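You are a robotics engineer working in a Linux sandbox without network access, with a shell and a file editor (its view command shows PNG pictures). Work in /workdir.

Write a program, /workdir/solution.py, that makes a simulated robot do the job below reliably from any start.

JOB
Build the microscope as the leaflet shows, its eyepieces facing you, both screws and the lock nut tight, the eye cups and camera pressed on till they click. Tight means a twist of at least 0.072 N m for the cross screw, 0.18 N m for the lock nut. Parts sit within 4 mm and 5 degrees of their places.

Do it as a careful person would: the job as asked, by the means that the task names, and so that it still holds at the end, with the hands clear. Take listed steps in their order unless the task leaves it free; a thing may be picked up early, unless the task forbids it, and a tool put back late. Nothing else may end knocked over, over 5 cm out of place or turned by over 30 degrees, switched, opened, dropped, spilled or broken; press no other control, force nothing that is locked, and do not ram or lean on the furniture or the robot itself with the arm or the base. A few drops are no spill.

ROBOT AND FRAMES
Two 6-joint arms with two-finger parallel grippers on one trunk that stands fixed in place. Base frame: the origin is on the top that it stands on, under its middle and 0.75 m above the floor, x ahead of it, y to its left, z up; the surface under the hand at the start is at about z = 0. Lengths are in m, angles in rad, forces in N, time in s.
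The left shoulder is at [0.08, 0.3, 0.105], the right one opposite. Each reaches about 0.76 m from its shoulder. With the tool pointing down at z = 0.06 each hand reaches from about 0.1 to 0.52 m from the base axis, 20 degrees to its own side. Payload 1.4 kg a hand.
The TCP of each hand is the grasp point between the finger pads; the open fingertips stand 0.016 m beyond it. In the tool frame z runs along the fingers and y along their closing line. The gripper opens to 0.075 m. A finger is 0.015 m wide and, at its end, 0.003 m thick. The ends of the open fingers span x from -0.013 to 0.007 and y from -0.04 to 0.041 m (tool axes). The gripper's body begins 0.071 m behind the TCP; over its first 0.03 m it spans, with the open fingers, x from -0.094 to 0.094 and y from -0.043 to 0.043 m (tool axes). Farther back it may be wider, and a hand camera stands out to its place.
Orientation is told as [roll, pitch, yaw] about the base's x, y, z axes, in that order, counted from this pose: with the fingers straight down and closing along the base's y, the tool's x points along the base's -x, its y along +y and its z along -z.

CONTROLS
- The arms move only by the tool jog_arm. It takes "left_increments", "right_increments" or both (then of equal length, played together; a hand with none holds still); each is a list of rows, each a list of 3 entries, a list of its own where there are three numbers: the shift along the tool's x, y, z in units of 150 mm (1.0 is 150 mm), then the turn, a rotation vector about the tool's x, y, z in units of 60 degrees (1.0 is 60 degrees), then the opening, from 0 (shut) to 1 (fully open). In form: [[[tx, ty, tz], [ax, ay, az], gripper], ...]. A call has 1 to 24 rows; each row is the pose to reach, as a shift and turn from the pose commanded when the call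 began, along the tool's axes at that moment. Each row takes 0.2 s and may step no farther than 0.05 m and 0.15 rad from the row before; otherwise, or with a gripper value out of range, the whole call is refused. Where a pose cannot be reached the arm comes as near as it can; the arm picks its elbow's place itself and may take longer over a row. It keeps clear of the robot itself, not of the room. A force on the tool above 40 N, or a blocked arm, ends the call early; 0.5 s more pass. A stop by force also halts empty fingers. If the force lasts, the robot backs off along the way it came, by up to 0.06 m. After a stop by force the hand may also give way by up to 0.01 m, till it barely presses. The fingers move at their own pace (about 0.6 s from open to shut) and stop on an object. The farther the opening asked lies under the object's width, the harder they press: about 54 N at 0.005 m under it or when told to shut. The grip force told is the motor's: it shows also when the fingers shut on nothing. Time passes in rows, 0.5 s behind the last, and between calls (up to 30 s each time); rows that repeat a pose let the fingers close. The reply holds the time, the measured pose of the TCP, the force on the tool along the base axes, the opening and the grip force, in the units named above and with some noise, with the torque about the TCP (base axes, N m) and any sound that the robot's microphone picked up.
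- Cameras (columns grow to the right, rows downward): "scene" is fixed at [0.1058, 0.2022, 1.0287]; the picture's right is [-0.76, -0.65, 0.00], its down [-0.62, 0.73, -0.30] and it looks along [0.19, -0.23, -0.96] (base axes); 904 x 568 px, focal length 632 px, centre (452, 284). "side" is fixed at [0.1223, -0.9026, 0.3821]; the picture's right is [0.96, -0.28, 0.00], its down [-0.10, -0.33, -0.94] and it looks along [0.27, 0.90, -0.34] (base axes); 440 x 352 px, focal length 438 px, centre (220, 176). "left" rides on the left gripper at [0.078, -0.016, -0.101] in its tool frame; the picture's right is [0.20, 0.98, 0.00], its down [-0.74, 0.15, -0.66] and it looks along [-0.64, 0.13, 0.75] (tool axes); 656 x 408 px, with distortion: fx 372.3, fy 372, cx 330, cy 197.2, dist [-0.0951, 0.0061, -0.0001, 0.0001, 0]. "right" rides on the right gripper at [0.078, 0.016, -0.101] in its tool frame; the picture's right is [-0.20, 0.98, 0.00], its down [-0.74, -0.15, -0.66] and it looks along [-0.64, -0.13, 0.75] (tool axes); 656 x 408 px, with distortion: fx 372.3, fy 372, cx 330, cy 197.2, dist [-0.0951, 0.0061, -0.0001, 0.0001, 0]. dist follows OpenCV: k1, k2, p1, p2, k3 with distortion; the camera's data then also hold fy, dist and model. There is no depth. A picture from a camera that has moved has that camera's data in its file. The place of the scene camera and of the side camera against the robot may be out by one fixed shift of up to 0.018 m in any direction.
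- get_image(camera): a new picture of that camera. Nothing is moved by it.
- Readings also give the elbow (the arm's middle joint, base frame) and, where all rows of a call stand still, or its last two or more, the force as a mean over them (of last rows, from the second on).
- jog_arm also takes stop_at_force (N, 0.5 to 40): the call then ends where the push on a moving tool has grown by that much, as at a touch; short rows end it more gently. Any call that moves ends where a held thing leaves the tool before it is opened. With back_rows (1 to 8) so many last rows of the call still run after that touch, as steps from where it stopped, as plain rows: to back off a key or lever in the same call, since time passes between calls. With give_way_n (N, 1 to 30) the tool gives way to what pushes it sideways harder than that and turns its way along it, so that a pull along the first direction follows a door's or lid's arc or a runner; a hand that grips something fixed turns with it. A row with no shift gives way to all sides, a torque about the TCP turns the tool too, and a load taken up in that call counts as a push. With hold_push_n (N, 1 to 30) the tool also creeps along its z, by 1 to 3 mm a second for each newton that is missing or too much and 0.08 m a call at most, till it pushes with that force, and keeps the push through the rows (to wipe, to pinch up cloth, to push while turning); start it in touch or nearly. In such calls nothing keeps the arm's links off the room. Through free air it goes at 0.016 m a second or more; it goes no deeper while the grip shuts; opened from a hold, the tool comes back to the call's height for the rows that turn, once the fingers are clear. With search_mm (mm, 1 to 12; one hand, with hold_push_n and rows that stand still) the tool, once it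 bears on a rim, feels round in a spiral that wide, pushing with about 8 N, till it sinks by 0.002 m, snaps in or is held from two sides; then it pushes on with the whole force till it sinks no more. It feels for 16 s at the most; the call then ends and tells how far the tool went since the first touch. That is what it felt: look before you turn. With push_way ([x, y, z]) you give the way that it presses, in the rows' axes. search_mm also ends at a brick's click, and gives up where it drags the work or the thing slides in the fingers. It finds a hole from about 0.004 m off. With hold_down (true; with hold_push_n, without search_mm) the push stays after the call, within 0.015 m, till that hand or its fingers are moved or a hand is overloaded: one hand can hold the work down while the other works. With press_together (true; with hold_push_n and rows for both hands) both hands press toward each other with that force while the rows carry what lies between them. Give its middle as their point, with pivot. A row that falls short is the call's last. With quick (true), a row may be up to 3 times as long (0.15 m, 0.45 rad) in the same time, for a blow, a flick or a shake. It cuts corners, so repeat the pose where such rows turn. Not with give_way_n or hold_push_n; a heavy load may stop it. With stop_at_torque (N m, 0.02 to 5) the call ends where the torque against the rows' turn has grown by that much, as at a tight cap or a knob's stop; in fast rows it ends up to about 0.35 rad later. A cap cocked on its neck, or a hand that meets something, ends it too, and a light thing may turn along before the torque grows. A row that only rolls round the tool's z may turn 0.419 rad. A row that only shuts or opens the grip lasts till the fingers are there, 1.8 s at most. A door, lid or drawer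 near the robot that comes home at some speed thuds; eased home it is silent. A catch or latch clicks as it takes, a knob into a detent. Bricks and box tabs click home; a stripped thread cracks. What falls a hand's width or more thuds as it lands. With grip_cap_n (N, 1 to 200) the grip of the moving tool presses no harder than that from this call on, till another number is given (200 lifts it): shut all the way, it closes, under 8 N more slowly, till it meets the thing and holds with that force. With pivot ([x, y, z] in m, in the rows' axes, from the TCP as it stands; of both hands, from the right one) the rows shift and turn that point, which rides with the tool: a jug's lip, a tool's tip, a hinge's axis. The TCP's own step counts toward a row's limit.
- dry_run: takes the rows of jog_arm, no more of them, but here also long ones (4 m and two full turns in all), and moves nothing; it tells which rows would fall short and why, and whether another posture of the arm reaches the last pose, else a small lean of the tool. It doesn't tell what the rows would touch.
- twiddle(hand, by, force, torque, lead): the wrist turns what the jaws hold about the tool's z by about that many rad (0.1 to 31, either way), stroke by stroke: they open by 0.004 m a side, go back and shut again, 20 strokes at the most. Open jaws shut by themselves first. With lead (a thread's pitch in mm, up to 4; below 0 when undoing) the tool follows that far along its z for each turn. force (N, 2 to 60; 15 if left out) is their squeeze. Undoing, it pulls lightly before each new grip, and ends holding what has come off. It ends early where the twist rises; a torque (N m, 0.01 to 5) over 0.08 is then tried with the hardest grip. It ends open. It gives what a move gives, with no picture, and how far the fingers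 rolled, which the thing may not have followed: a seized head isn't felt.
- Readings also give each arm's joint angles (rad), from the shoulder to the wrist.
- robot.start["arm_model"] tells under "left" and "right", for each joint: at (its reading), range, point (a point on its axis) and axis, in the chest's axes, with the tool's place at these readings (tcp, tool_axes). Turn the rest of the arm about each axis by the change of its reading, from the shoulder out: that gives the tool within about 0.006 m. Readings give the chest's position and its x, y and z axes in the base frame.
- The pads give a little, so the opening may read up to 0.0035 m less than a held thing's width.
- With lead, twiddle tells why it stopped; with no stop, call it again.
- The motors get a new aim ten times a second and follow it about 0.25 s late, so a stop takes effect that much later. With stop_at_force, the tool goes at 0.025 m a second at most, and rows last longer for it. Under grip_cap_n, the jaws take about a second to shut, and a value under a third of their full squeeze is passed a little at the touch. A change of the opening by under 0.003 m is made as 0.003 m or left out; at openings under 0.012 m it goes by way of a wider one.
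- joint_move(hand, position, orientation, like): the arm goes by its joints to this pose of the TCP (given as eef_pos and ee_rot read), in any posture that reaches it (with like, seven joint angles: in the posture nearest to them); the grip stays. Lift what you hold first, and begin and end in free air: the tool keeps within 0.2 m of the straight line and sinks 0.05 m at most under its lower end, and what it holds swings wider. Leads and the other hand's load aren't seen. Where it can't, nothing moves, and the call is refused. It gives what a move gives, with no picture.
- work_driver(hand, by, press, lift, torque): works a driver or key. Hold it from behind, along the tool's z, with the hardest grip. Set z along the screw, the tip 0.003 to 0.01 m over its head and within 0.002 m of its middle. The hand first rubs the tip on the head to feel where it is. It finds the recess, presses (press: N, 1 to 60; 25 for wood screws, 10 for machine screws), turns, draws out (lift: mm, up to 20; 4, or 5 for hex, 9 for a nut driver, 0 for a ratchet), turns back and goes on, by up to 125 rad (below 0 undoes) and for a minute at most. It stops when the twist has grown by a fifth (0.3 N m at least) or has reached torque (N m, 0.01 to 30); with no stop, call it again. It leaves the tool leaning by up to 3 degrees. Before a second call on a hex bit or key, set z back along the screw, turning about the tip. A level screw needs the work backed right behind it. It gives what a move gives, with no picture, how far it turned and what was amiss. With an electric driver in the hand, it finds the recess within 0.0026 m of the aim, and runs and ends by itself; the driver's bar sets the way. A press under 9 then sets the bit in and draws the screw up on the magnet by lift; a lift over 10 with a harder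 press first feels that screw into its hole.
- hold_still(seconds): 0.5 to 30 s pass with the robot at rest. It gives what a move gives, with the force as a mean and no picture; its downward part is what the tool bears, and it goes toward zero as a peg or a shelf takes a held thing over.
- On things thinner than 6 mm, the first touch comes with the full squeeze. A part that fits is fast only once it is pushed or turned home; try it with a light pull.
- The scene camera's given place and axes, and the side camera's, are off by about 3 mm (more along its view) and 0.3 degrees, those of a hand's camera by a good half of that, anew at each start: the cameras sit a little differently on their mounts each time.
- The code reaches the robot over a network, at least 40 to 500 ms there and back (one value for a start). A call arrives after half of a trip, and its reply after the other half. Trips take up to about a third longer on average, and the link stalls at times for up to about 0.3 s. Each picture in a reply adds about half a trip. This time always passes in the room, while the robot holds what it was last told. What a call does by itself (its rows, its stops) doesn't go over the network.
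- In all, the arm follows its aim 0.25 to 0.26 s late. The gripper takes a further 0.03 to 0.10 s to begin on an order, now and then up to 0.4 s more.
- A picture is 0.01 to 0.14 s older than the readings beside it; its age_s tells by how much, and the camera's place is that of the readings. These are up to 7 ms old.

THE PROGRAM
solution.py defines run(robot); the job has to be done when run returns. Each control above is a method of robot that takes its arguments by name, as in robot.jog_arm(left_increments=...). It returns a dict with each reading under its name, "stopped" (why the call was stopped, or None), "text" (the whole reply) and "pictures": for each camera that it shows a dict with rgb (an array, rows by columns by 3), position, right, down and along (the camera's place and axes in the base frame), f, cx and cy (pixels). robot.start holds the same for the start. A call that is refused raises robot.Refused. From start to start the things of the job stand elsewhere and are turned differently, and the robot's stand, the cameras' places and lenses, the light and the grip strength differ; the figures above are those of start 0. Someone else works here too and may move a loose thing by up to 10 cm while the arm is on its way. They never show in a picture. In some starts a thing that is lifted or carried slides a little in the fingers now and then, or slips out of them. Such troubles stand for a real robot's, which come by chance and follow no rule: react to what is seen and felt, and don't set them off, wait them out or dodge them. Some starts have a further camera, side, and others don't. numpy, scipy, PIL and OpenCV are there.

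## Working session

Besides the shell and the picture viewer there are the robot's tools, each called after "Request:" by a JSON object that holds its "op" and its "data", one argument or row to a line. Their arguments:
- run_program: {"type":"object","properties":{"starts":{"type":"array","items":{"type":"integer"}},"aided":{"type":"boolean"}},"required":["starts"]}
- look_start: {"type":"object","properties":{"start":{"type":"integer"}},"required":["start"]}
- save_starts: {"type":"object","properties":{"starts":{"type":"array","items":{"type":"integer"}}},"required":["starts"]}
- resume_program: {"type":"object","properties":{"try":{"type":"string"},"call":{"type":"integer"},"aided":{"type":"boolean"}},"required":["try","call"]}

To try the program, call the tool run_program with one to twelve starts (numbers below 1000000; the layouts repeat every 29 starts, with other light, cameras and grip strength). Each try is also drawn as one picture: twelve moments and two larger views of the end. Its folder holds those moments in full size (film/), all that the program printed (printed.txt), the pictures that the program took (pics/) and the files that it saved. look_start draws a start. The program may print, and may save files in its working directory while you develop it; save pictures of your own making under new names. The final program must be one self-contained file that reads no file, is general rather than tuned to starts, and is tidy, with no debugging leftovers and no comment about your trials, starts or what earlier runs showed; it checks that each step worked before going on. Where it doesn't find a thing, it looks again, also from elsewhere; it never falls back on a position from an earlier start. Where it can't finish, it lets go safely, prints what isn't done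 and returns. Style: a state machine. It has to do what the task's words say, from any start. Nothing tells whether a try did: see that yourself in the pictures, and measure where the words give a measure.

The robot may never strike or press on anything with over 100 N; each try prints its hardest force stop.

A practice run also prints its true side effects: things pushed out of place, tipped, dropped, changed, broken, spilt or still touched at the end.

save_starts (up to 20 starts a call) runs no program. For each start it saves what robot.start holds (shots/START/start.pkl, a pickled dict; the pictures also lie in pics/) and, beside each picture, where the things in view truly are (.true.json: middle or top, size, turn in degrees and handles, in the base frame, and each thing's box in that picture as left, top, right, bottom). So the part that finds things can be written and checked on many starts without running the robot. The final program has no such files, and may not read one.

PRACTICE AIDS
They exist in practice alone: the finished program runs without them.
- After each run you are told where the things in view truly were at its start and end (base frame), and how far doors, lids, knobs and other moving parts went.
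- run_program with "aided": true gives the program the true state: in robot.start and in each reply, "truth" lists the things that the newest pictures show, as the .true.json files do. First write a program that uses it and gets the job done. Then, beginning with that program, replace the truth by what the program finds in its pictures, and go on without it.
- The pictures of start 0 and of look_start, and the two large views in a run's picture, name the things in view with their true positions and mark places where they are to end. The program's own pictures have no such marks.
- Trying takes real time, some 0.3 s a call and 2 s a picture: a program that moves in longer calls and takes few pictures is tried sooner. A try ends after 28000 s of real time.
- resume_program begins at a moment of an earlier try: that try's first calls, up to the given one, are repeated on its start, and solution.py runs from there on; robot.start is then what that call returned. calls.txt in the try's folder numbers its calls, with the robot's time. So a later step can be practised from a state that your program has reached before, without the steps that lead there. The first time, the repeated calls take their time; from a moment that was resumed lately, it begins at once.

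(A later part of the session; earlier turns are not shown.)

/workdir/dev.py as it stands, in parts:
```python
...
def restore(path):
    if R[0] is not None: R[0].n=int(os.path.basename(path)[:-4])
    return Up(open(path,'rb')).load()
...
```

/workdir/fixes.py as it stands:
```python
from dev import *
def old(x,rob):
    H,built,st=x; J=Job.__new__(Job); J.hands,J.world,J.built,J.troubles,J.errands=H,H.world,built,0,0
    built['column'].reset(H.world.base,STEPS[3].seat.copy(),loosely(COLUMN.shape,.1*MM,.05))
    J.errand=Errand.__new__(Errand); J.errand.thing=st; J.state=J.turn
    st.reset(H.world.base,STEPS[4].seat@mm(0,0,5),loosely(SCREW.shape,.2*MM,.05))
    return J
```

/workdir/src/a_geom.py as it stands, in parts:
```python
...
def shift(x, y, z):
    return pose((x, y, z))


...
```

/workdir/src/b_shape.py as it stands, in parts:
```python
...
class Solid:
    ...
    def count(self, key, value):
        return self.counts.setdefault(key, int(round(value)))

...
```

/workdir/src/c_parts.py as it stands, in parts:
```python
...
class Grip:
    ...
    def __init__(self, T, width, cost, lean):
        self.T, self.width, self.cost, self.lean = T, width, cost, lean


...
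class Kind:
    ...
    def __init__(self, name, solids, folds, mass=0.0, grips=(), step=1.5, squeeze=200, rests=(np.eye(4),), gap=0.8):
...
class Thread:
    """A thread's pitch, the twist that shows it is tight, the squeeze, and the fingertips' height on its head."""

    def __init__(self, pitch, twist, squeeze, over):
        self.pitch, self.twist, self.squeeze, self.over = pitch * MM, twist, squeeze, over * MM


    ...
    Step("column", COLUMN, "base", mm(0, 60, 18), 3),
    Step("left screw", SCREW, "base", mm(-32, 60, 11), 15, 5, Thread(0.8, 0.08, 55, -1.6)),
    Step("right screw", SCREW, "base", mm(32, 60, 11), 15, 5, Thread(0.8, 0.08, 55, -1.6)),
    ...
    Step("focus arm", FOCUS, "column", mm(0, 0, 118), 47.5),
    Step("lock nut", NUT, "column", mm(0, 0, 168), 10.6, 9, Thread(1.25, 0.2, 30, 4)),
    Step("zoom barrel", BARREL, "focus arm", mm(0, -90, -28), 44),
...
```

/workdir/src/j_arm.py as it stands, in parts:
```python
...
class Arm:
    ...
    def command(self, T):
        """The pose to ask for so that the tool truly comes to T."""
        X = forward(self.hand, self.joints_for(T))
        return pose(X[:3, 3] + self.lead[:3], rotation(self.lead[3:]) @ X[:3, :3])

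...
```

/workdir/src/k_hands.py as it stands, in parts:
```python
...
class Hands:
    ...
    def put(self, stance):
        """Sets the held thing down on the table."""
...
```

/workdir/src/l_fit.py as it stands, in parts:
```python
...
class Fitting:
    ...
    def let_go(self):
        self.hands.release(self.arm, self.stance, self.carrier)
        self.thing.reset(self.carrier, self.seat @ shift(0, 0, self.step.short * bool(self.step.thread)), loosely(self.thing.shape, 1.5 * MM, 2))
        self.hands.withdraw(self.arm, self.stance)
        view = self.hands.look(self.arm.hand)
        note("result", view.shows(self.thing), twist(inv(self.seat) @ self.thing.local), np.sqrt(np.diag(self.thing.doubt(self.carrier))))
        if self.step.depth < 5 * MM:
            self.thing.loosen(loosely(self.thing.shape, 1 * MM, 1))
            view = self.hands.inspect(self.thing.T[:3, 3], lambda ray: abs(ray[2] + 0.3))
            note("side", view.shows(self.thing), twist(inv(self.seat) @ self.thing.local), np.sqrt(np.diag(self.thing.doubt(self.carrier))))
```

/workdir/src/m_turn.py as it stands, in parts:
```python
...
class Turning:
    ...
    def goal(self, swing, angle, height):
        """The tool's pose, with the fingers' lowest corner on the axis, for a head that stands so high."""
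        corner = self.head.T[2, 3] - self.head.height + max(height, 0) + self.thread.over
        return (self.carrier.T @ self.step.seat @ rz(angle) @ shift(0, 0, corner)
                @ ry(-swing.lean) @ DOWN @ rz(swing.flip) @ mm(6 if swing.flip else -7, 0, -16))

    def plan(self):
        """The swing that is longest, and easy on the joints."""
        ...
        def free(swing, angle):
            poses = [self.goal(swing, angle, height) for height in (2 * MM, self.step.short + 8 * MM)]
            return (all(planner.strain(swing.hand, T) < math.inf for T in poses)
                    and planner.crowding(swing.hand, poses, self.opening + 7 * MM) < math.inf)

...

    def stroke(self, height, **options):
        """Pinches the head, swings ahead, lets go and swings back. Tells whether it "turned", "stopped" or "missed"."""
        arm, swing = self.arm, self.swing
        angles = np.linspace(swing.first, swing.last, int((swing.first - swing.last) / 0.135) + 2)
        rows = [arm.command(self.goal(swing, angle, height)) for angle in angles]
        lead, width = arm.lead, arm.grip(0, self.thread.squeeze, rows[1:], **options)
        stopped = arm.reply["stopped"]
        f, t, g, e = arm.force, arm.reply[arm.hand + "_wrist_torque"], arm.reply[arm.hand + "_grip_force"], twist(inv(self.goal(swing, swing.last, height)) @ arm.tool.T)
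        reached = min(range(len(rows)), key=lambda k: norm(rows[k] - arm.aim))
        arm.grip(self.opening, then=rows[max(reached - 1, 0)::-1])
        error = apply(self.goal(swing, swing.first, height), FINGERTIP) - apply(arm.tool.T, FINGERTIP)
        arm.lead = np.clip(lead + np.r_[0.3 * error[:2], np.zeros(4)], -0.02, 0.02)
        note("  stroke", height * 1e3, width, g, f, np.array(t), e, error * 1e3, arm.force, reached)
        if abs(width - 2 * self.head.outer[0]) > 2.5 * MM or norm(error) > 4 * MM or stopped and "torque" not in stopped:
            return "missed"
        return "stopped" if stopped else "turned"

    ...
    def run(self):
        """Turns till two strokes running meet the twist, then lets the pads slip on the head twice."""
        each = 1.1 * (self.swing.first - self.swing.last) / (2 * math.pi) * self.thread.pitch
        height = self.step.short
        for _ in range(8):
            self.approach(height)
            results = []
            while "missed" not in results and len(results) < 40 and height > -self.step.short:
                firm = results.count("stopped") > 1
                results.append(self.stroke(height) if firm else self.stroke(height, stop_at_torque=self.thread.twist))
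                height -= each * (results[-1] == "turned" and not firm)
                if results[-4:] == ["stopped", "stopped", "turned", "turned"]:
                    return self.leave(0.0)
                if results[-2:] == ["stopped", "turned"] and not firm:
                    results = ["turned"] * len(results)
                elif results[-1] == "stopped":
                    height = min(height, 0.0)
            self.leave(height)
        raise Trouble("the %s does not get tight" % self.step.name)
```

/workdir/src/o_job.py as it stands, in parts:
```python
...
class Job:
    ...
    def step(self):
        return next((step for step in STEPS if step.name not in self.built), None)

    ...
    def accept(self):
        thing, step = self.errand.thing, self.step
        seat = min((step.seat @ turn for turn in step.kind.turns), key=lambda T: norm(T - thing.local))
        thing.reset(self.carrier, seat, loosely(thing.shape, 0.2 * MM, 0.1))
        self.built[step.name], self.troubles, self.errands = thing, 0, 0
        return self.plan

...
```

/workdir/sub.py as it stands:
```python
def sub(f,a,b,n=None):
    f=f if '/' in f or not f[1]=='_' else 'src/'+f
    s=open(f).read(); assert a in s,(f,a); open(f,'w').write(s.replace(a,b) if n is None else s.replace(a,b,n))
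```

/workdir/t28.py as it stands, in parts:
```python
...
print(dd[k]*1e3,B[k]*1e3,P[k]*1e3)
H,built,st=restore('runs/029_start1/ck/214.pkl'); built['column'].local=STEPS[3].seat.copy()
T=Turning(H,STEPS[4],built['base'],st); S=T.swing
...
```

```bash
cd /workdir; python3 - <<'E'
from sub import sub
c='c_parts.py'
sub(c,''', 60, 11), 15, 5, Thread(0.8,''',''', 60, 11), 15, 7.5, Thread(5, 0.8,''')
sub(c,'Thread(1.25,','Thread(9, 1.25,')
sub(c,'''"""A thread's pitch, the twist''','''"""A thread's travel and pitch, the twist''')
sub(c,'''    def __init__(self, pitch, twist, squeeze, over):
        self.pitch, self.twist, self.squeeze, self.over = pitch * MM, twist, squeeze, over * MM''','''    def __init__(self, travel, pitch, twist, squeeze, over):
        self.travel, self.pitch, self.twist, self.squeeze, self.over = travel * MM, pitch * MM, twist, squeeze, over * MM''')
m='m_turn.py'
sub(m,'self.step.short','self.thread.travel')
sub(m,'def stroke(self, height, **options):','def stroke(self, height, push=0.0, **options):')
sub(m,'''        rows = [arm.command(self.goal(swing, angle, height)) for angle in angles]
''','''        rows = [arm.command(shift(0, 0, -push * (angle < swing.first)) @ self.goal(swing, angle, height)) for angle in angles]
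''')
sub(m,'''self.stroke(height, stop_at_torque=self.thread.twist))''','''self.stroke(height, push, stop_at_torque=self.thread.twist))''')
sub(m,'''                firm = results.count("stopped") > 1
''','''                firm, push = results.count("stopped") > 1, 1.5 * MM * (height > self.thread.travel - 3 * each)
''')
sub('l_fit.py','self.step.short * bool(self.step.thread)','self.step.thread.travel if self.step.thread else 0')
E
cat > t29.py <<'E'
from fixes import *
J=old(restore('runs/029_start1/ck/214.pkl'),None); J.accept()
for k in range(5):
    t0=time.time(); J.plan(); e=J.errand; print(time.time()-t0)
    if e.fits: break
    e.thing.put(e.goal.T,1e-3,1)
E
python3 t29.py
```

```text
errand right screw camera False r c0.4 l27 w40 h-82 z35 r c0.4 l27 w40 h-60 z35 [0.415 -0.715]
2.8877274990081787
errand right screw screw True r c0.9 l39 w9 h12 z25 r c2.3 l39 w9 h43^ z25 b1.5 [0.427 -0.413]
1.3796882629394531
```

Request:
{"op": "resume_program", "data": {
  "try": "029_start1",
  "call": 214
}}

```text
start 1: the program ran to its end; ended at 671 s after 114 calls; force stops 0; side effects: mi screw1 is still touched; picture: runs/040_start1/film.png
truly, at the start (base frame, m): microscope base middle [0.361, -0.376, 0.015], turned -92.0 degrees; stage disc middle [0.166, -0.244, 0.004], turned 85.0 degrees; stage clip middle [0.087, -0.442, 0.009], turned -126.0 degrees; stage clip middle [0.15, -0.45, 0.009], turned 165.0 degrees; upright column middle [0.607, -0.025, 0.089], turned -122.0 degrees; long spacer middle [0.137, -0.125, 0.035], turned 121.0 degrees; ring lamp middle [0.422, -0.201, 0.01], turned 177.0 degrees; short spacer middle [0.478, -0.041, 0.01], turned 79.0 degrees; focus arm middle [0.253, -0.194, 0.025], turned -179.0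 degrees; zoom barrel middle [0.471, -0.511, 0.051], turned 90.0 degrees; binocular head middle [0.546, -0.698, 0.031], turned 175.0 degrees; eyepiece middle [0.214, -0.631, 0.022], turned -93.0 degrees; eyepiece middle [0.41, -0.546, 0.022], turned -99.0 degrees; camera tube middle [0.3, -0.55, 0.021], turned 162.0 degrees; cross screw middle [0.517, -0.628, 0.004], turned 10.0 degrees; cross screw middle [0.31, -0.627, 0.004], turned 24.0 degrees
truly, at the end (base frame, m): microscope base middle [0.361, -0.376, 0.015], turned -92.0 degrees; stage disc middle [0.331, -0.375, 0.022], turned 80.0 degrees; stage clip middle [0.35, -0.342, 0.027], turned -119.0 degrees; stage clip middle [0.347, -0.409, 0.027], turned 116.0 degrees; upright column middle [0.421, -0.379, 0.107], turned 88.0 degrees; long spacer middle [0.137, -0.125, 0.035], turned 121.0 degrees; ring lamp middle [0.422, -0.201, 0.01], turned 177.0 degrees; short spacer middle [0.478, -0.041, 0.01], turned 79.0 degrees; focus arm middle [0.253, -0.194, 0.025], turned -179.0 degrees; zoom barrel middle [0.471, -0.511, 0.051], turned 90.0 degrees; binocular head middle [0.546, -0.698, 0.031], turned 175.0 degrees; eyepiece middle [0.214, -0.631, 0.022], turned -93.0 degrees; eyepiece middle [0.41, -0.546, 0.022], turned -99.0 degrees; camera tube middle [0.3, -0.55, 0.021], turned 162.0 degrees; cross screw middle [0.517, -0.628, 0.004], turned 10.0 degrees; cross screw middle [0.422, -0.346, 0.02], turned 98.0 degrees
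```

```bash
cd /workdir; cat > lg.sh <<'E'
#!/bin/sh
# lg.sh RUN [width] [start] [from call]: the log without look lines, strokes thinned
grep -v -e '  look' -e '   patch' -e '   review' -e 'next=take' -e 'next=set_down' -e '   leaflet' /workdir/runs/$(printf %03d $1)_start${3:-*}/log.txt | awk -v f=${4:-0} '($1+0>=f || $1+0==0) && (!/  stroke/ || n++%15==0)' | sed 's/; the commanded pose is now the measured one//; s/== checkpoint/==/' | cut -c1-${2:-200}
E
./lg.sh 40
```

```text
224   stroke 5 0.0076 53.3 [-7.1 -1.7 -0.2] [-0.01 -0.02 0.06] [0.7 -0.7 1.3|0.1 -0.4 -0.5] [0.195 -0.741 1.17] [0.5 1 -1.6] 7
254   stroke 3.24 0.0076 53.3 [-0.9 0 -0.1] [-0.05 0.01 0.04] [0.7 -0.5 0.9|-0.2 0.0 -0.5] [-0.619 -0.274 1.14] [4.4 2.6 0.9] 7
284   stroke 1.48 0.0076 53.6 [-3.3 -2.8 -0.9] [-0.13 0.02 0.05] [-0.1 -0.9 0.6|-0.6 -0.6 -0.4] [-0.403 0.17 -0.365] [3.4 3.1 1.1] 7
324   stroke -0.28 0.0076 53.3 [-4.4 -1 -1] [-0.12 -0.04 0.02] [-1.5 -0.7 -0.1|-0.7 -0.7 -0.4] [0.458 0.828 -1.4] [0.2 4.4 2.5] 7
327    ! stopped in row 4 (right hand): the torque grew by the amount asked
328 Traceback (most recent call last):
  File "/workdir/dev.py", line 87, in go
    job.run()
    ~~~~~~~^^
  File "/workdir/src/o_job.py", line 26, in run
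    self.state = self.state()
                 ~~~~~~~~~~^^
  File "/workdir/src/o_job.py", line 70, in turn
    Turning(self.hands, self.step, self.carrier, self.errand.thing).run()
    ~~~~~~~~~~~~~~~~~~~~~~~~~~~~~~~~~~~~~~~~~~~~~~~~~~~~~~~~~~~~~~~~~~~^^
  File "/workdir/src/m_turn.py", line 92, in run
    results.append(self.stroke(height) if firm else self.stroke(height, push, stop_at_torque=self.thread.twist))
                                                    ~~~~~~~~~~~^^^^^^^^^^^^^^^^^^^^^^^^^^^^^^^^^^^^^^^^^^^^^^^^
  File "/workdir/src/m_turn.py", line 71, in stroke
    arm.grip(self.opening, then=rows[max(reached - 1, 0)::-1])
    ~~~~~~~~^^^^^^^^^^^^^^^^^^^^^^^^^^^^^^^^^^^^^^^^^^^^^^^^^^
  File "/workdir/src/j_arm.py", line 128, in grip
    self.play([self.aim, *then], **options)
    ~~~~~~~~~^^^^^^^^^^^^^^^^^^^^^^^^^^^^^^
  File "/workdir/src/j_arm.py", line 40, in play
    self.reply = self.robot.jog_arm(**{self.hand + "_increments": rows}, **options)
                 ~~~~~~~~~~~~~~~~~~^^^^^^^^^^^^^^^^^^^^^^^^^^^^^^^^^^^^^^^^^^^^^^^^
  File "/workdir/dev.py", line 18, in f
    s.n+=1; r=getattr(s.r,k)(**kw); s.t=r.get('time_s',s.t)
              ~~~~~~~~~~~~~~^^^^^^
           ~~~~~~~~~~~~^^
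Refused: row 2 steps farther than a row can; nothing moved
```

```bash
cd /workdir; wc -l src/*.py; ls
```

```text
   126 src/a_geom.py
   187 src/b_shape.py
   158 src/c_parts.py
   209 src/d_picture.py
   125 src/e_kin.py
   179 src/f_belief.py
   181 src/g_world.py
   234 src/h_find.py
   122 src/h_space.py
   252 src/i_plan.py
   138 src/j_arm.py
   175 src/k_hands.py
    95 src/l_fit.py
   101 src/m_turn.py
    99 src/o_job.py
  2381 total
__pycache__
b0.pkl
b1.pkl
ba_14_0.pkl
ba_14_5.pkl
cu
dev.py
devlib.py
dims.json
dv.py
exp1.py
exp2.py
exp3.py
f1.py
f2.py
f3.py
f4.py
f5.py
fitdev.py
fixes.py
lg.sh
ov.py
pdev.py
pics
r16.sh
rs.sh
runs
shots
solution.py
src
start0
sub.py
t1.py
t10.py
t11.py
t12.py
t13.py
t14.py
t15.py
t16.py
t17.py
t18.py
t19.py
t2.py
t20.py
t21.py
t22.py
t23.py
t24.py
t25.py
t26.py
t27.py
t28.py
t29.py
t3.py
t4.py
t5.py
t6.py
t7.py
t8.py
t9.py
tab.py
v
views.pkl
vis.py
vt.py
```

```bash
cd /workdir; cat src/a_geom.py src/b_shape.py src/c_parts.py
```

```text
import copy
import functools
import math

import cv2
import numpy as np

MM = 1e-3
DEG = math.pi / 180


# ---------------------------------------------------------------------------------------------
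# Poses are 4 x 4 matrices.

def rotation(v):
    return cv2.Rodrigues(np.array(v, float))[0]


def rotvec(R):
    v = np.array([R[2, 1] - R[1, 2], R[0, 2] - R[2, 0], R[1, 0] - R[0, 1]]) / 2
    sine, cosine = np.linalg.norm(v), (R[0, 0] + R[1, 1] + R[2, 2] - 1) / 2
    if sine < 1e-4 and cosine < 0:
        return cv2.Rodrigues(np.array(R[:3, :3]))[0].ravel()
    return v * math.atan2(sine, cosine) / sine if sine > 1e-12 else v


def pose(p=(0, 0, 0), R=None):
    T = np.eye(4)
    T[:3, 3] = p
    if R is not None:
        T[:3, :3] = R
    return T


def shift(x, y, z):
    return pose((x, y, z))


def mm(x, y, z):
    return pose((x * MM, y * MM, z * MM))


def rx(a):
    c, s = math.cos(a), math.sin(a)
    return np.array([[1, 0, 0, 0], [0, c, -s, 0], [0, s, c, 0], [0, 0, 0, 1]])


def ry(a):
    c, s = math.cos(a), math.sin(a)
    return np.array([[c, 0, s, 0], [0, 1, 0, 0], [-s, 0, c, 0], [0, 0, 0, 1]])


def rz(a):
    c, s = math.cos(a), math.sin(a)
    return np.array([[c, -s, 0, 0], [s, c, 0, 0], [0, 0, 1, 0], [0, 0, 0, 1]])


def inv(T):
    return pose(-T[:3, :3].T @ T[:3, 3], T[:3, :3].T)


def apply(T, points):
    return np.asarray(points) @ T[:3, :3].T + T[:3, 3]


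def moved(T, balls):
    """Rows of x, y, z and radius, carried by a pose."""
    return np.hstack([apply(T, balls[:, :3]), balls[:, 3:]])


def nudge(x):
    """The pose made of a shift x[:3] and a rotation vector x[3:]."""
    return pose(x[:3], rotation(x[3:]))


def twist(T):
    """The inverse of nudge."""
    return np.r_[T[:3, 3], rotvec(T)]


def adjoint(T):
    """Carries small motions from the frame T into the frame that T is given in."""
    R, (x, y, z) = T[:3, :3], T[:3, 3]
    A = np.zeros((6, 6))
    A[:3, :3] = A[3:, 3:] = R
    A[:3, 3:] = np.array([[0, -z, y], [z, 0, -x], [-y, x, 0]]) @ R
    return A


def between(A, B, share):
    return A @ nudge(twist(inv(A) @ B) * share)


def unit(v):
    return v / np.maximum(np.linalg.norm(v, axis=-1, keepdims=True), 1e-12)


def norm(v):
    return float(np.linalg.norm(v))


def wrap(a, period=2 * math.pi):
    return (a + period / 2) % period - period / 2


def yaw_of(T):
    return math.atan2(T[1, 0] - T[0, 1], T[0, 0] + T[1, 1])


def angle_between(a, b):
    return math.atan2(norm(np.cross(a, b)), float(np.dot(a, b)))


def turn_onto(a, b):
    """The least rotation that takes the direction a to the direction b."""
    return pose(R=rotation(unit(np.cross(a, b)) * angle_between(a, b)))


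def about(point, T):
    """The rotation T carried out about a point."""
    return pose(point) @ T @ pose(-np.asarray(point))


def spread(metres, degrees):
    """A covariance of shifts and turns, from one or three deviations for each."""
    return np.diag(np.r_[np.broadcast_to(metres, 3), np.broadcast_to(degrees, 3) * DEG] ** 2)
from a_geom import *
# ---------------------------------------------------------------------------------------------
# Shapes are made of boxes and tubes.

WOOD, WHITE, BLACK, GREY, STEEL, RED, BLUE, YELLOW, LENS, PAPER, PINE = range(11)
ALBEDO = np.array([(160, 120, 75), (195, 195, 180), (48, 46, 45), (85, 87, 88), (140, 135, 125),
                   (160, 40, 30), (30, 70, 140), (210, 175, 50), (30, 55, 80), (185, 180, 165),
                   (175, 140, 80)], float)
CORNERS = np.array([(x, y, z) for x in (-1, 1) for y in (-1, 1) for z in (-1, 1)])
WALL_SHADE = np.array([0.74, 0.68, 0.62])


class Solid:
    """A box or a tube along z, perhaps with a hole through it. Sizes are given in millimetres."""

    def __init__(self, colour, z, box=None, d=None, hole=None, bore=None, at=(0, 0), frame=None,
                 bevel=0.0, corner=0.0, weight=1.0, ends=(1, -1)):
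        self.colour, self.bevel, self.weight, self.ends = colour, bevel * MM, weight, ends
        self.T = (np.eye(4) if frame is None else frame) @ mm(at[0], at[1], (z[0] + z[1]) / 2)
        self.back = inv(self.T)
        self.height = (z[1] - z[0]) * MM / 2
        self.round = box is None
        self.outer = np.array((d, d) if self.round else box) * MM / 2
        hole = (bore, bore) if bore else hole
        self.inner = None if hole is None else np.array(hole) * MM / 2
        self.corner = self.outer[0] if self.round else corner * MM
        self.counts = {}
        rim = self.outer * (np.c_[np.cos(np.arange(16) * math.pi / 8), np.sin(np.arange(16) * math.pi / 8)] if self.round else CORNERS[::2, :2])
        self.corners = apply(self.T, [(*p, z) for p in rim for z in (-self.height, self.height)])

    def count(self, key, value):
        return self.counts.setdefault(key, int(round(value)))

    def span(self, o, d, half):
        """Where rays enter and leave the endless prism with these half sizes."""
        if self.round:
            a, b = np.maximum(d[:, 0] ** 2 + d[:, 1] ** 2, 1e-12), d[:, :2] @ o[:2]
            square = b * b - a * (o[:2] @ o[:2] - half[0] ** 2)
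            root, met = np.sqrt(np.abs(square)), square > 0
            near, far = (-b - root) / a, (-b + root) / a
        else:
            t0, t1 = (-half - o[:2]) / d[:, :2], (half - o[:2]) / d[:, :2]
            near, far = np.minimum(t0, t1), np.maximum(t0, t1)
            near, far = np.maximum(near[:, 0], near[:, 1]), np.minimum(far[:, 0], far[:, 1])
            met = near < far
        return np.where(met, near, np.inf), np.where(met, far, -np.inf)

    def hit(self, eye, rays):
        """The depth at which rays meet the solid, and the face: 0 an end, 1 or 2 a wall, 5 or 6 inside."""
        o, d = apply(self.back, eye), rays @ self.T[:3, :3] + 1e-12
        enter, leave = self.span(o, d, self.outer)
        z0, z1 = (-self.height - o[2]) / d[:, 2], (self.height - o[2]) / d[:, 2]
        cap = np.minimum(z0, z1)
        t, far = np.maximum(enter, cap), np.minimum(leave, np.maximum(z0, z1))
        face, half = (enter > cap).astype(int), self.outer
        if self.inner is not None:
            enter, leave = self.span(o, d, self.inner)
            inside = (t > enter) & (t < leave)
            t, face = np.where(inside, leave, t), np.where(inside, 5, face)
            half = np.where(inside[:, None], self.inner, self.outer)
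        t = np.where((t < far) & (t > 0), t, np.inf)
        if not self.round:
            p = np.abs(o[:2] + d[:, :2] * np.minimum(t, 9)[:, None])
            if self.corner > 2 * MM:
                over = np.maximum(p - self.outer + self.corner, 0)
                t = np.where((face == 0) & (np.hypot(over[:, 0], over[:, 1]) > self.corner), np.inf, t)
            p = p / half
            face = face + ((face > 0) & (p[:, 1] > p[:, 0]))
        return t, face

    def distance(self, points):
        """The distance from points to the solid; below 0 inside."""
        p = np.abs(apply(self.back, points))
        z = p[:, 2] - self.height
        if self.round:
            r = np.hypot(p[:, 0], p[:, 1])
            side = r - self.corner if self.inner is None else np.maximum(r - self.corner, self.inner[0] - r)
        else:
            x, y = (p[:, :2] - self.outer + self.corner).T
            side = np.hypot(np.maximum(x, 0), np.maximum(y, 0)) + np.minimum(np.maximum(x, y), 0) - self.corner
        return np.hypot(np.maximum(side, 0), np.maximum(z, 0)) + np.minimum(np.maximum(side, z), 0)

    def skin(self, step):
        """Points over the outer walls and the ends."""
        P = self.rim(self.outer, self.corner, step, "skin")[0]
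        zs = np.linspace(-self.height, self.height, int(2 * self.height / step) + 2)
        return apply(self.T, [(*p, z) for p in P for z in zs] + [(0, 0, zs[0]), (0, 0, zs[-1])])

    def rim(self, half, corner, step, key):
        """Points and outward normals round a rounded rectangle."""
        points, normals, core = [], [], half - corner
        for k, n in enumerate(np.array([(1.0, 0), (0, 1), (-1, 0), (0, -1)])):
            t = np.array([-n[1], n[0]])
            length = abs(core @ t)
            m = self.count((key, k % 2), 2 * length / step)
            points += [n * abs(half @ n) + t * length * ((2 * i + 1) / m - 1) for i in range(m)]
            normals += [n] * m
            m = self.count(key, max(1.57 * corner / step, 3) if self.round or corner > 2 * MM else 0)
            for a in (k + (np.arange(m) + 0.5) / max(m, 1)) * math.pi / 2:
                normals.append(np.array([math.cos(a), math.sin(a)]))
                points.append(core * np.sign(n + t) + normals[-1] * corner)
        return np.array(points), np.array(normals)

    def edges(self, step):
        """Rows of a point, the normals of its two faces and the bevel, along the sharp edges."""
        rims = [(self.outer, self.corner, 1)]
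        if self.inner is not None:
            rims.append((self.inner, self.inner[0] if self.round else 0.0, -1))
        rows = []
        for half, corner, sign in rims:
            P, N = self.rim(half, corner, step, sign)
            one = np.ones((len(P), 1))
            for up in self.ends:
                rows.append(np.hstack([P, up * self.height * one, sign * N, 0 * one, 0 * N, up * one,
                                       self.bevel * (sign > 0) * one]))
        if not self.round:
            m = self.count("z", max(2 * self.height / step, 1))
            rows.append([[sx * self.outer[0], sy * self.outer[1], self.height * ((2 * i + 1) / m - 1),
                          sx, 0, 0, 0, sy, 0, max(self.corner, self.bevel)]
                         for sx in (1, -1) for sy in (1, -1) for i in range(m)])
        rows, R = np.vstack(rows), self.T[:3, :3]
        return np.hstack([apply(self.T, rows[:, :3]), rows[:, 3:6] @ R.T, rows[:, 6:9] @ R.T, rows[:, 9:]])

    def limbs(self, eye, step):
        """Points and tangents of the two lines along which a tube's wall turns away from the eye."""
        o, r, length = apply(self.back, eye), self.corner, max(self.height - self.bevel, 0)
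        m = self.count("z", 2 * length / step)
        spread = math.acos(r / max(math.hypot(o[0], o[1]), 1.001 * r))
        a = np.repeat(math.atan2(o[1], o[0]) + np.array([spread, -spread]), m)
        z = np.tile(length * ((2 * np.arange(m) + 1) / max(m, 1) - 1), 2)
        return apply(self.T, np.c_[r * np.cos(a), r * np.sin(a), z]), np.tile(self.T[:3, 2], (2 * m, 1))


class Shape:
    """A rigid body made of solids, with samples every step millimetres along their edges."""

    def __init__(self, solids, step=1.5):
        self.solids, self.step = solids, step * MM
        rows = [solid.edges(self.step) for solid in solids]
        self.owner = np.repeat(np.arange(len(solids)), [len(r) for r in rows])
        self.rows = np.vstack(rows)
        corners = np.vstack([solid.corners for solid in solids])
        self.low, self.high = corners.min(0), corners.max(0)
        self.centre = (self.low + self.high) / 2
        self.radius = np.linalg.norm(corners - self.centre, axis=1).max()

    def distance(self, points):
        return np.min([solid.distance(points) for solid in self.solids], 0)

    def outline(self, eye):
        """Edge points, tangents, owning solids and weights as seen from eye."""
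        P, n1, n2, bevel = self.rows[:, :3], self.rows[:, 3:6], self.rows[:, 6:9], self.rows[:, 9:]
        view, tangent = unit(eye - P), np.cross(n1, n2)
        front1, front2 = (n1 * view).sum(1) > 0, (n2 * view).sum(1) > 0
        crease = front1 & front2
        out = unit(np.cross(tangent, view))
        out *= np.sign((out * (n1 + n2)).sum(1))[:, None]
        out[crease] = unit(n1 + n2)[crease]
        weight = (front1 | front2) * np.where(crease, np.where(bevel[:, 0] > 2.5 * MM, 0.0, 0.7), 1.0)
        pieces = [(P + bevel * (out - n1 - n2), tangent, self.owner, weight)]
        for i, solid in enumerate(self.solids):
            if solid.round:
                P, tangent = solid.limbs(eye, self.step)
                pieces.append((P, tangent, np.full(len(P), i), np.ones(len(P))))
        P, tangent, owner, weight = (np.concatenate(x) for x in zip(*pieces))
        return P, tangent, owner, weight * np.array([solid.weight for solid in self.solids])[owner]


def cast(bodies, rays):
    """What camera rays meet first of the (shape, pose in the camera) pairs.

    Gives the depth, and rows of body, solid, face and colour."""
    depth, what = np.full(len(rays), np.inf), np.tile([-1, -1, 0, WOOD], (len(rays), 1))
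    length = np.linalg.norm(rays, axis=1)
    for k, (shape, T) in enumerate(bodies):
        c = apply(T, shape.centre)
        near = np.flatnonzero(c @ c - (rays @ c / length) ** 2 < (shape.radius + MM) ** 2)
        if len(near) == 0:
            continue
        eye, local = inv(T)[:3, 3], rays[near] @ T[:3, :3]
        for i, solid in enumerate(shape.solids):
            t, face = solid.hit(eye, local)
            front = t < depth[near] - 1e-5
            j = near[front]
            depth[j], what[j] = t[front], (k, i, 0, solid.colour)
            what[j, 2] = face[front]
    return depth, what
from b_shape import *
# ---------------------------------------------------------------------------------------------
# The kit. Each part stands on its z = 0; its front is toward -y.

UP = np.array([0.0, 0, 1])
DOWN = np.diag([-1.0, 1, -1, 1])
LEANS = (0, 10, 20, 27, 33, 39, 45, 51, 57, 64, 72)


class Grip:
    """The tool's pose in a part's frame, and the width between the pads."""

    def __init__(self, T, width, cost, lean):
        self.T, self.width, self.cost, self.lean = T, width, cost, lean


def pinch(point, headings, width, cost=0.0, spots=((-1, 6),), leans=LEANS, frame=np.eye(4)):
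    """Grips that close on a point of a part. A heading is the way the fingers lean; they close across it.

    A spot is the place (x, z) on the pads, in the tool frame, that meets the point."""
    return [Grip(frame @ mm(*point) @ rz(heading * DEG) @ ry(-lean * DEG) @ DOWN @ rz(flip) @ mm(-x, 0, -z),
                 width * MM, cost + 0.01 * z, lean)
            for heading in headings for lean in leans for flip in (0, math.pi) for x, z in spots]


class Kind:
    """A kind of thing: its shape, how many turns leave it alike (0: all), its mass and its grips.

    gap is how near the fingers may come to other things when they take it."""

    def __init__(self, name, solids, folds, mass=0.0, grips=(), step=1.5, squeeze=200, rests=(np.eye(4),), gap=0.8):
        self.name, self.shape, self.folds, self.mass, self.gap = name, Shape(solids, step), folds, mass, gap * MM
        self.grips, self.squeeze, self.rests, self.colour = list(grips), squeeze, rests, solids[0].colour
        self.colours = [2 * solid.colour + side for solid in solids[:2] for side in (0, 1)]
        self.turns = [rz(2 * math.pi * k / (folds or 24)) for k in range(folds or 24)]
        self.skin = np.vstack([solid.skin(6 * self.shape.step) for solid in solids])
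        self.sizes = np.array([0.12 if self.colour in (STEEL, PINE) else 0.55, 2.0]) * self.shape.radius


def dots(z, d, x, y=0):
    """A pair of dark holes in a face."""
    return [Solid(BLACK, (z - 1, z + 0.05), d=d, at=(s * x, y), weight=3, ends=(1,)) for s in (1, -1)]


def sleeve(colour, height):
    return Solid(colour, (0, height), box=(36, 32), hole=(24.5, 20.5), bevel=0.6)


SIDES, ENDS, ROUND = (90, -90), (0, 180), range(0, 360, 30)
TIPS = ((0, 12), (4, 12.5), (-3, 12.5))
CORNERS_OF_PADS = ((0, 13), (4, 13.5), (-3, 13.5))
LYING = mm(0, 0, 2.5) @ ry(83.5 * DEG)
OCULAR = mm(0, -50, 52) @ rx(45 * DEG)

BASE = Kind("base", [
    Solid(WHITE, (2.7, 18), box=(160, 200), corner=10.5, bevel=1.1),
    Solid(WHITE, (18, 21), d=69.5, bore=60.4, at=(0, -30), weight=0.5),
    Solid(WHITE, (18, 21), box=(91, 47), hole=(84.4, 40.3), at=(0, 60), weight=0.5), *dots(18, 4.2, 32, 60),
    *(Solid(GREY, (18, 28.8), d=5, at=(x, -6), bevel=1) for x in (46, -46))], 1, 1.0, step=2.5)
DISC = Kind("stage disc", [Solid(BLACK, (0, 7), d=60, bevel=0.5), Solid(BLACK, (2, 3), d=60.1, ends=(1,))], 0, 0.03,
            pinch((0, 0, 5.5), [0], 60, spots=((0, 13.7), (4, 14), (-3, 14))))
CLIP = Kind("stage clip", [
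    Solid(STEEL, (0, 17), d=12, bevel=0.4), Solid(BLACK, (16, 17.05), d=4.8, weight=2, ends=(1,)),
    Solid(STEEL, (7.4, 8.2), box=(29, 8.1), at=(19.5, 0), ends=(1,))], 1, 0.01,
    pinch((0, 0, 11), ENDS, 12, spots=((0, 9),)) + pinch((0, 0, 14), ROUND, 12, 0.3, TIPS[:1]), step=1)
COLUMN = Kind("column", [
    Solid(STEEL, (0, 8), box=(84, 40), bevel=0.3, ends=(1,)), Solid(STEEL, (8, 165.5), box=(24, 20), bevel=0.4),
    Solid(STEEL, (165.5, 178.6), d=7.5, bevel=0.8), *dots(8, 5.2, 32)], 2, 0.4,
    [g for z, cost in ((150, 1.2), (115, 0.9), (80, 0.2), (50, 0))
     for g in pinch((0, 0, z), [0], 20, cost) + pinch((0, 0, z), [90], 24, cost)], step=2)
SCREW = Kind("screw", [Solid(STEEL, (0, 15), d=5, bevel=0.6), Solid(STEEL, (15, 18.9), d=8.6, bevel=0.9)], 0, 0.004,
             pinch((0, 0, 16.7), [0], 8.6, spots=CORNERS_OF_PADS, leans=LEANS + (83.5, 95, 105, 115, 125, 135))
             + pinch((9.4, 0, 3.2), [90], 19, 2.0, ((0, 13.8), (5, 14.2), (-4, 14.2)), frame=inv(LYING)),
             step=0.8, rests=[LYING], gap=-0.3)
LONG = Kind("long spacer", [sleeve(BLACK, 70)], 2, 0.06,
            [g for ahead in (0, -8) for g in pinch((ahead, 0, 60), [0], 32) + pinch((0, ahead, 60), [90], 36)])
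LAMP = Kind("ring lamp", [
    sleeve(GREY, 20), Solid(GREY, (0, 13.5), box=(22, 32), at=(0, -31.5), bevel=0.5),
    Solid(GREY, (0, 16), d=90, bore=56, at=(0, -90), bevel=0.5),
    Solid(YELLOW, (15, 16.1), d=78, bore=68, at=(0, -90), weight=0.6)], 1, 0.15,
    [g for y in (-4, -10) for g in pinch((0, y, 13), SIDES, 36, spots=((0, 9),), leans=LEANS + (16, 24))]
    + [g for x in (36.5, -36.5) for g in pinch((x, -90, 10), SIDES, 17, 1.0, ((0, 10),))]
    + pinch((0, -126.5, 10), ENDS, 17, 1.5, ((0, 10),)), step=2)
SHORT = Kind("short spacer", [sleeve(RED, 20)], 2, 0.02,
             [g for ahead in (0, -8) for point, heading, width in (((ahead, 0, 13), 0, 32), ((0, ahead, 13), 90, 36))
              for g in pinch(point, [heading], width, spots=((-1, 9),))])
FOCUS = Kind("focus arm", [
    sleeve(WHITE, 50), Solid(WHITE, (0, 46), box=(38, 39), at=(0, -36.7), bevel=3),
    Solid(WHITE, (0, 15.8), d=64, bore=51, at=(0, -90), bevel=0.5),
    *(Solid(BLACK, (18.8, 33), d=32.4, frame=mm(0, -36.8, 24.3) @ ry(a * DEG), bevel=1) for a in SIDES)], 1, 0.25,
    pinch((0, -37, 27), SIDES, 66, spots=((-1, 4),)) + pinch((0, -2, 38), SIDES, 36, 0.2))
NUT = Kind("lock nut", [Solid(BLACK, (0, 17), d=32.3, bevel=1)], 0, 0.02, pinch((0, 0, 9), [0], 32, spots=((0, 11),)))
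BARREL = Kind("zoom barrel", [
    Solid(BLACK, (0, 43.7), d=49.3, bevel=1), Solid(WHITE, (43.7, 56), d=58.3, bevel=0.5),
    Solid(BLACK, (56, 74.2), d=58.6, bevel=0.3), Solid(WHITE, (74.2, 91.5), d=58.3, bevel=2),
    Solid(STEEL, (91.5, 101.8), d=35.8, bevel=1), Solid(LENS, (101, 101.9), d=23.7, ends=(1,))], 0, 0.3,
    pinch((0, 0, 78), [0], 58))
HEAD = Kind("binocular head", [
    Solid(WHITE, (0, 37.8), box=(56.5, 52.5), bevel=2), Solid(STEEL, (37.8, 47.7), d=20, at=(0, 8), bevel=1),
    Solid(WHITE, (-48, -28), box=(92, 27), frame=OCULAR, bevel=2),
    *(Solid(BLACK, (-28, 0), d=28.2, bore=23.6, at=(x, 0), frame=OCULAR, bevel=0.3) for x in (31, -31))], 1, 0.25,
    pinch((0, 12, 27), SIDES, 56) + pinch((0, 8, 43.5), ROUND, 20, 0.5, TIPS[:1]))
EYEPIECE = Kind("eyepiece", [
    Solid(STEEL, (0, 20), d=23, bevel=0.6), Solid(BLACK, (20, 44.3), d=27.6, bevel=1.2),
    Solid(YELLOW, (25.2, 27.8), d=27.9, weight=0.5), Solid(LENS, (43, 44.5), d=18, ends=(1,))], 0, 0.03,
    pinch((0, 0, 34), [0], 27.6))
CUP = Kind("eye cup", [Solid(BLUE, (0, 16), d=34, bore=27.7, bevel=1), Solid(BLUE, (10, 12), d=28.6, bore=19.6)], 0, 0.01,
           pinch((0, 0, 9), [0], 34, spots=((0, 10),)))
TUBE = Kind("camera tube", [Solid(STEEL, (0, 33.7), d=30, bevel=1), Solid(BLACK, (33.7, 41), d=21.6, bevel=1)], 0, 0.04,
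            pinch((0, 0, 23), [0], 30))
CAMERA = Kind("camera", [
    Solid(BLUE, (0, 8), d=32), Solid(BLUE, (8, 44.5), box=(40.6, 40.6), bevel=2),
    Solid(BLACK, (43, 44.6), box=(15.8, 5.7), weight=2, ends=(1,))], 2, 0.05, pinch((0, 0, 30), (0, 90), 40))

BLOCK = Kind("wooden block", [Solid(PINE, (0, 11.3), box=(64, 24), bevel=0.4), *dots(11.3, 4.9, 18)], 2)
LEAFLET = Kind("leaflet", [Solid(PAPER, (0, 297), box=(2, 420), frame=ry(30 * DEG)),
                           Solid(PAPER, (0, 1.5), box=(150, 420), at=(80, 0), weight=0)], 1, step=6)
STAND = Shape([Solid(BLACK, (0, 40), d=120), Solid(BLACK, (0, 900), d=50)], 50)
ARM_FOOT = Shape([Solid(BLACK, (0, 22), box=(80, 204)), Solid(BLACK, (0, 150), d=110)], 50)


class Thread:
    """A thread's travel and pitch, the twist that shows it is tight, the squeeze, and the fingertips' height on its head."""

    def __init__(self, travel, pitch, twist, squeeze, over):
        self.travel, self.pitch, self.twist, self.squeeze, self.over = travel * MM, pitch * MM, twist, squeeze, over * MM


class Step:
    """A part's place on another one, how deep it goes into or over it, and how far short the hand may let go."""

    def __init__(self, name, kind, carrier, seat, depth, short=0.0, thread=None, clicks=False):
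        self.name, self.kind, self.carrier, self.seat = name, kind, carrier, seat
        self.depth, self.short, self.thread, self.clicks = depth * MM, short * MM, thread, clicks


SWING = math.atan2(24, 46)
STEPS = [
    Step("stage disc", DISC, "base", mm(0, -30, 18), 3, short=1.5),
    Step("left clip", CLIP, "base", mm(-46, -6, 18) @ rz(-SWING), 11),
    Step("right clip", CLIP, "base", mm(46, -6, 18) @ rz(math.pi + SWING), 11),
    Step("column", COLUMN, "base", mm(0, 60, 18), 3),
    Step("left screw", SCREW, "base", mm(-32, 60, 11), 15, 7.5, Thread(5, 0.8, 0.08, 55, -1.6)),
    Step("right screw", SCREW, "base", mm(32, 60, 11), 15, 7.5, Thread(5, 0.8, 0.08, 55, -1.6)),
    Step("long spacer", LONG, "column", mm(0, 0, 8), 157.5),
    Step("ring lamp", LAMP, "column", mm(0, 0, 78), 87.5),
    Step("short spacer", SHORT, "column", mm(0, 0, 98), 67.5),
    Step("focus arm", FOCUS, "column", mm(0, 0, 118), 47.5),
    Step("lock nut", NUT, "column", mm(0, 0, 168), 10.6, 9, Thread(9, 1.25, 0.2, 30, 4)),
    Step("zoom barrel", BARREL, "focus arm", mm(0, -90, -28), 44),
    Step("binocular head", HEAD, "focus arm", mm(0, -90, 63.7), 10),
    Step("left eyepiece", EYEPIECE, "binocular head", OCULAR @ mm(-31, 0, -20), 20),
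    Step("right eyepiece", EYEPIECE, "binocular head", OCULAR @ mm(31, 0, -20), 20),
    Step("left eye cup", CUP, "binocular head", OCULAR @ mm(-31, 0, 16), 8, clicks=True),
    Step("right eye cup", CUP, "binocular head", OCULAR @ mm(31, 0, 16), 8, clicks=True),
    Step("camera tube", TUBE, "binocular head", mm(0, 8, 37.8), 10),
    Step("camera", CAMERA, "binocular head", mm(0, 8, 71.5), 7.5, clicks=True),
]
```

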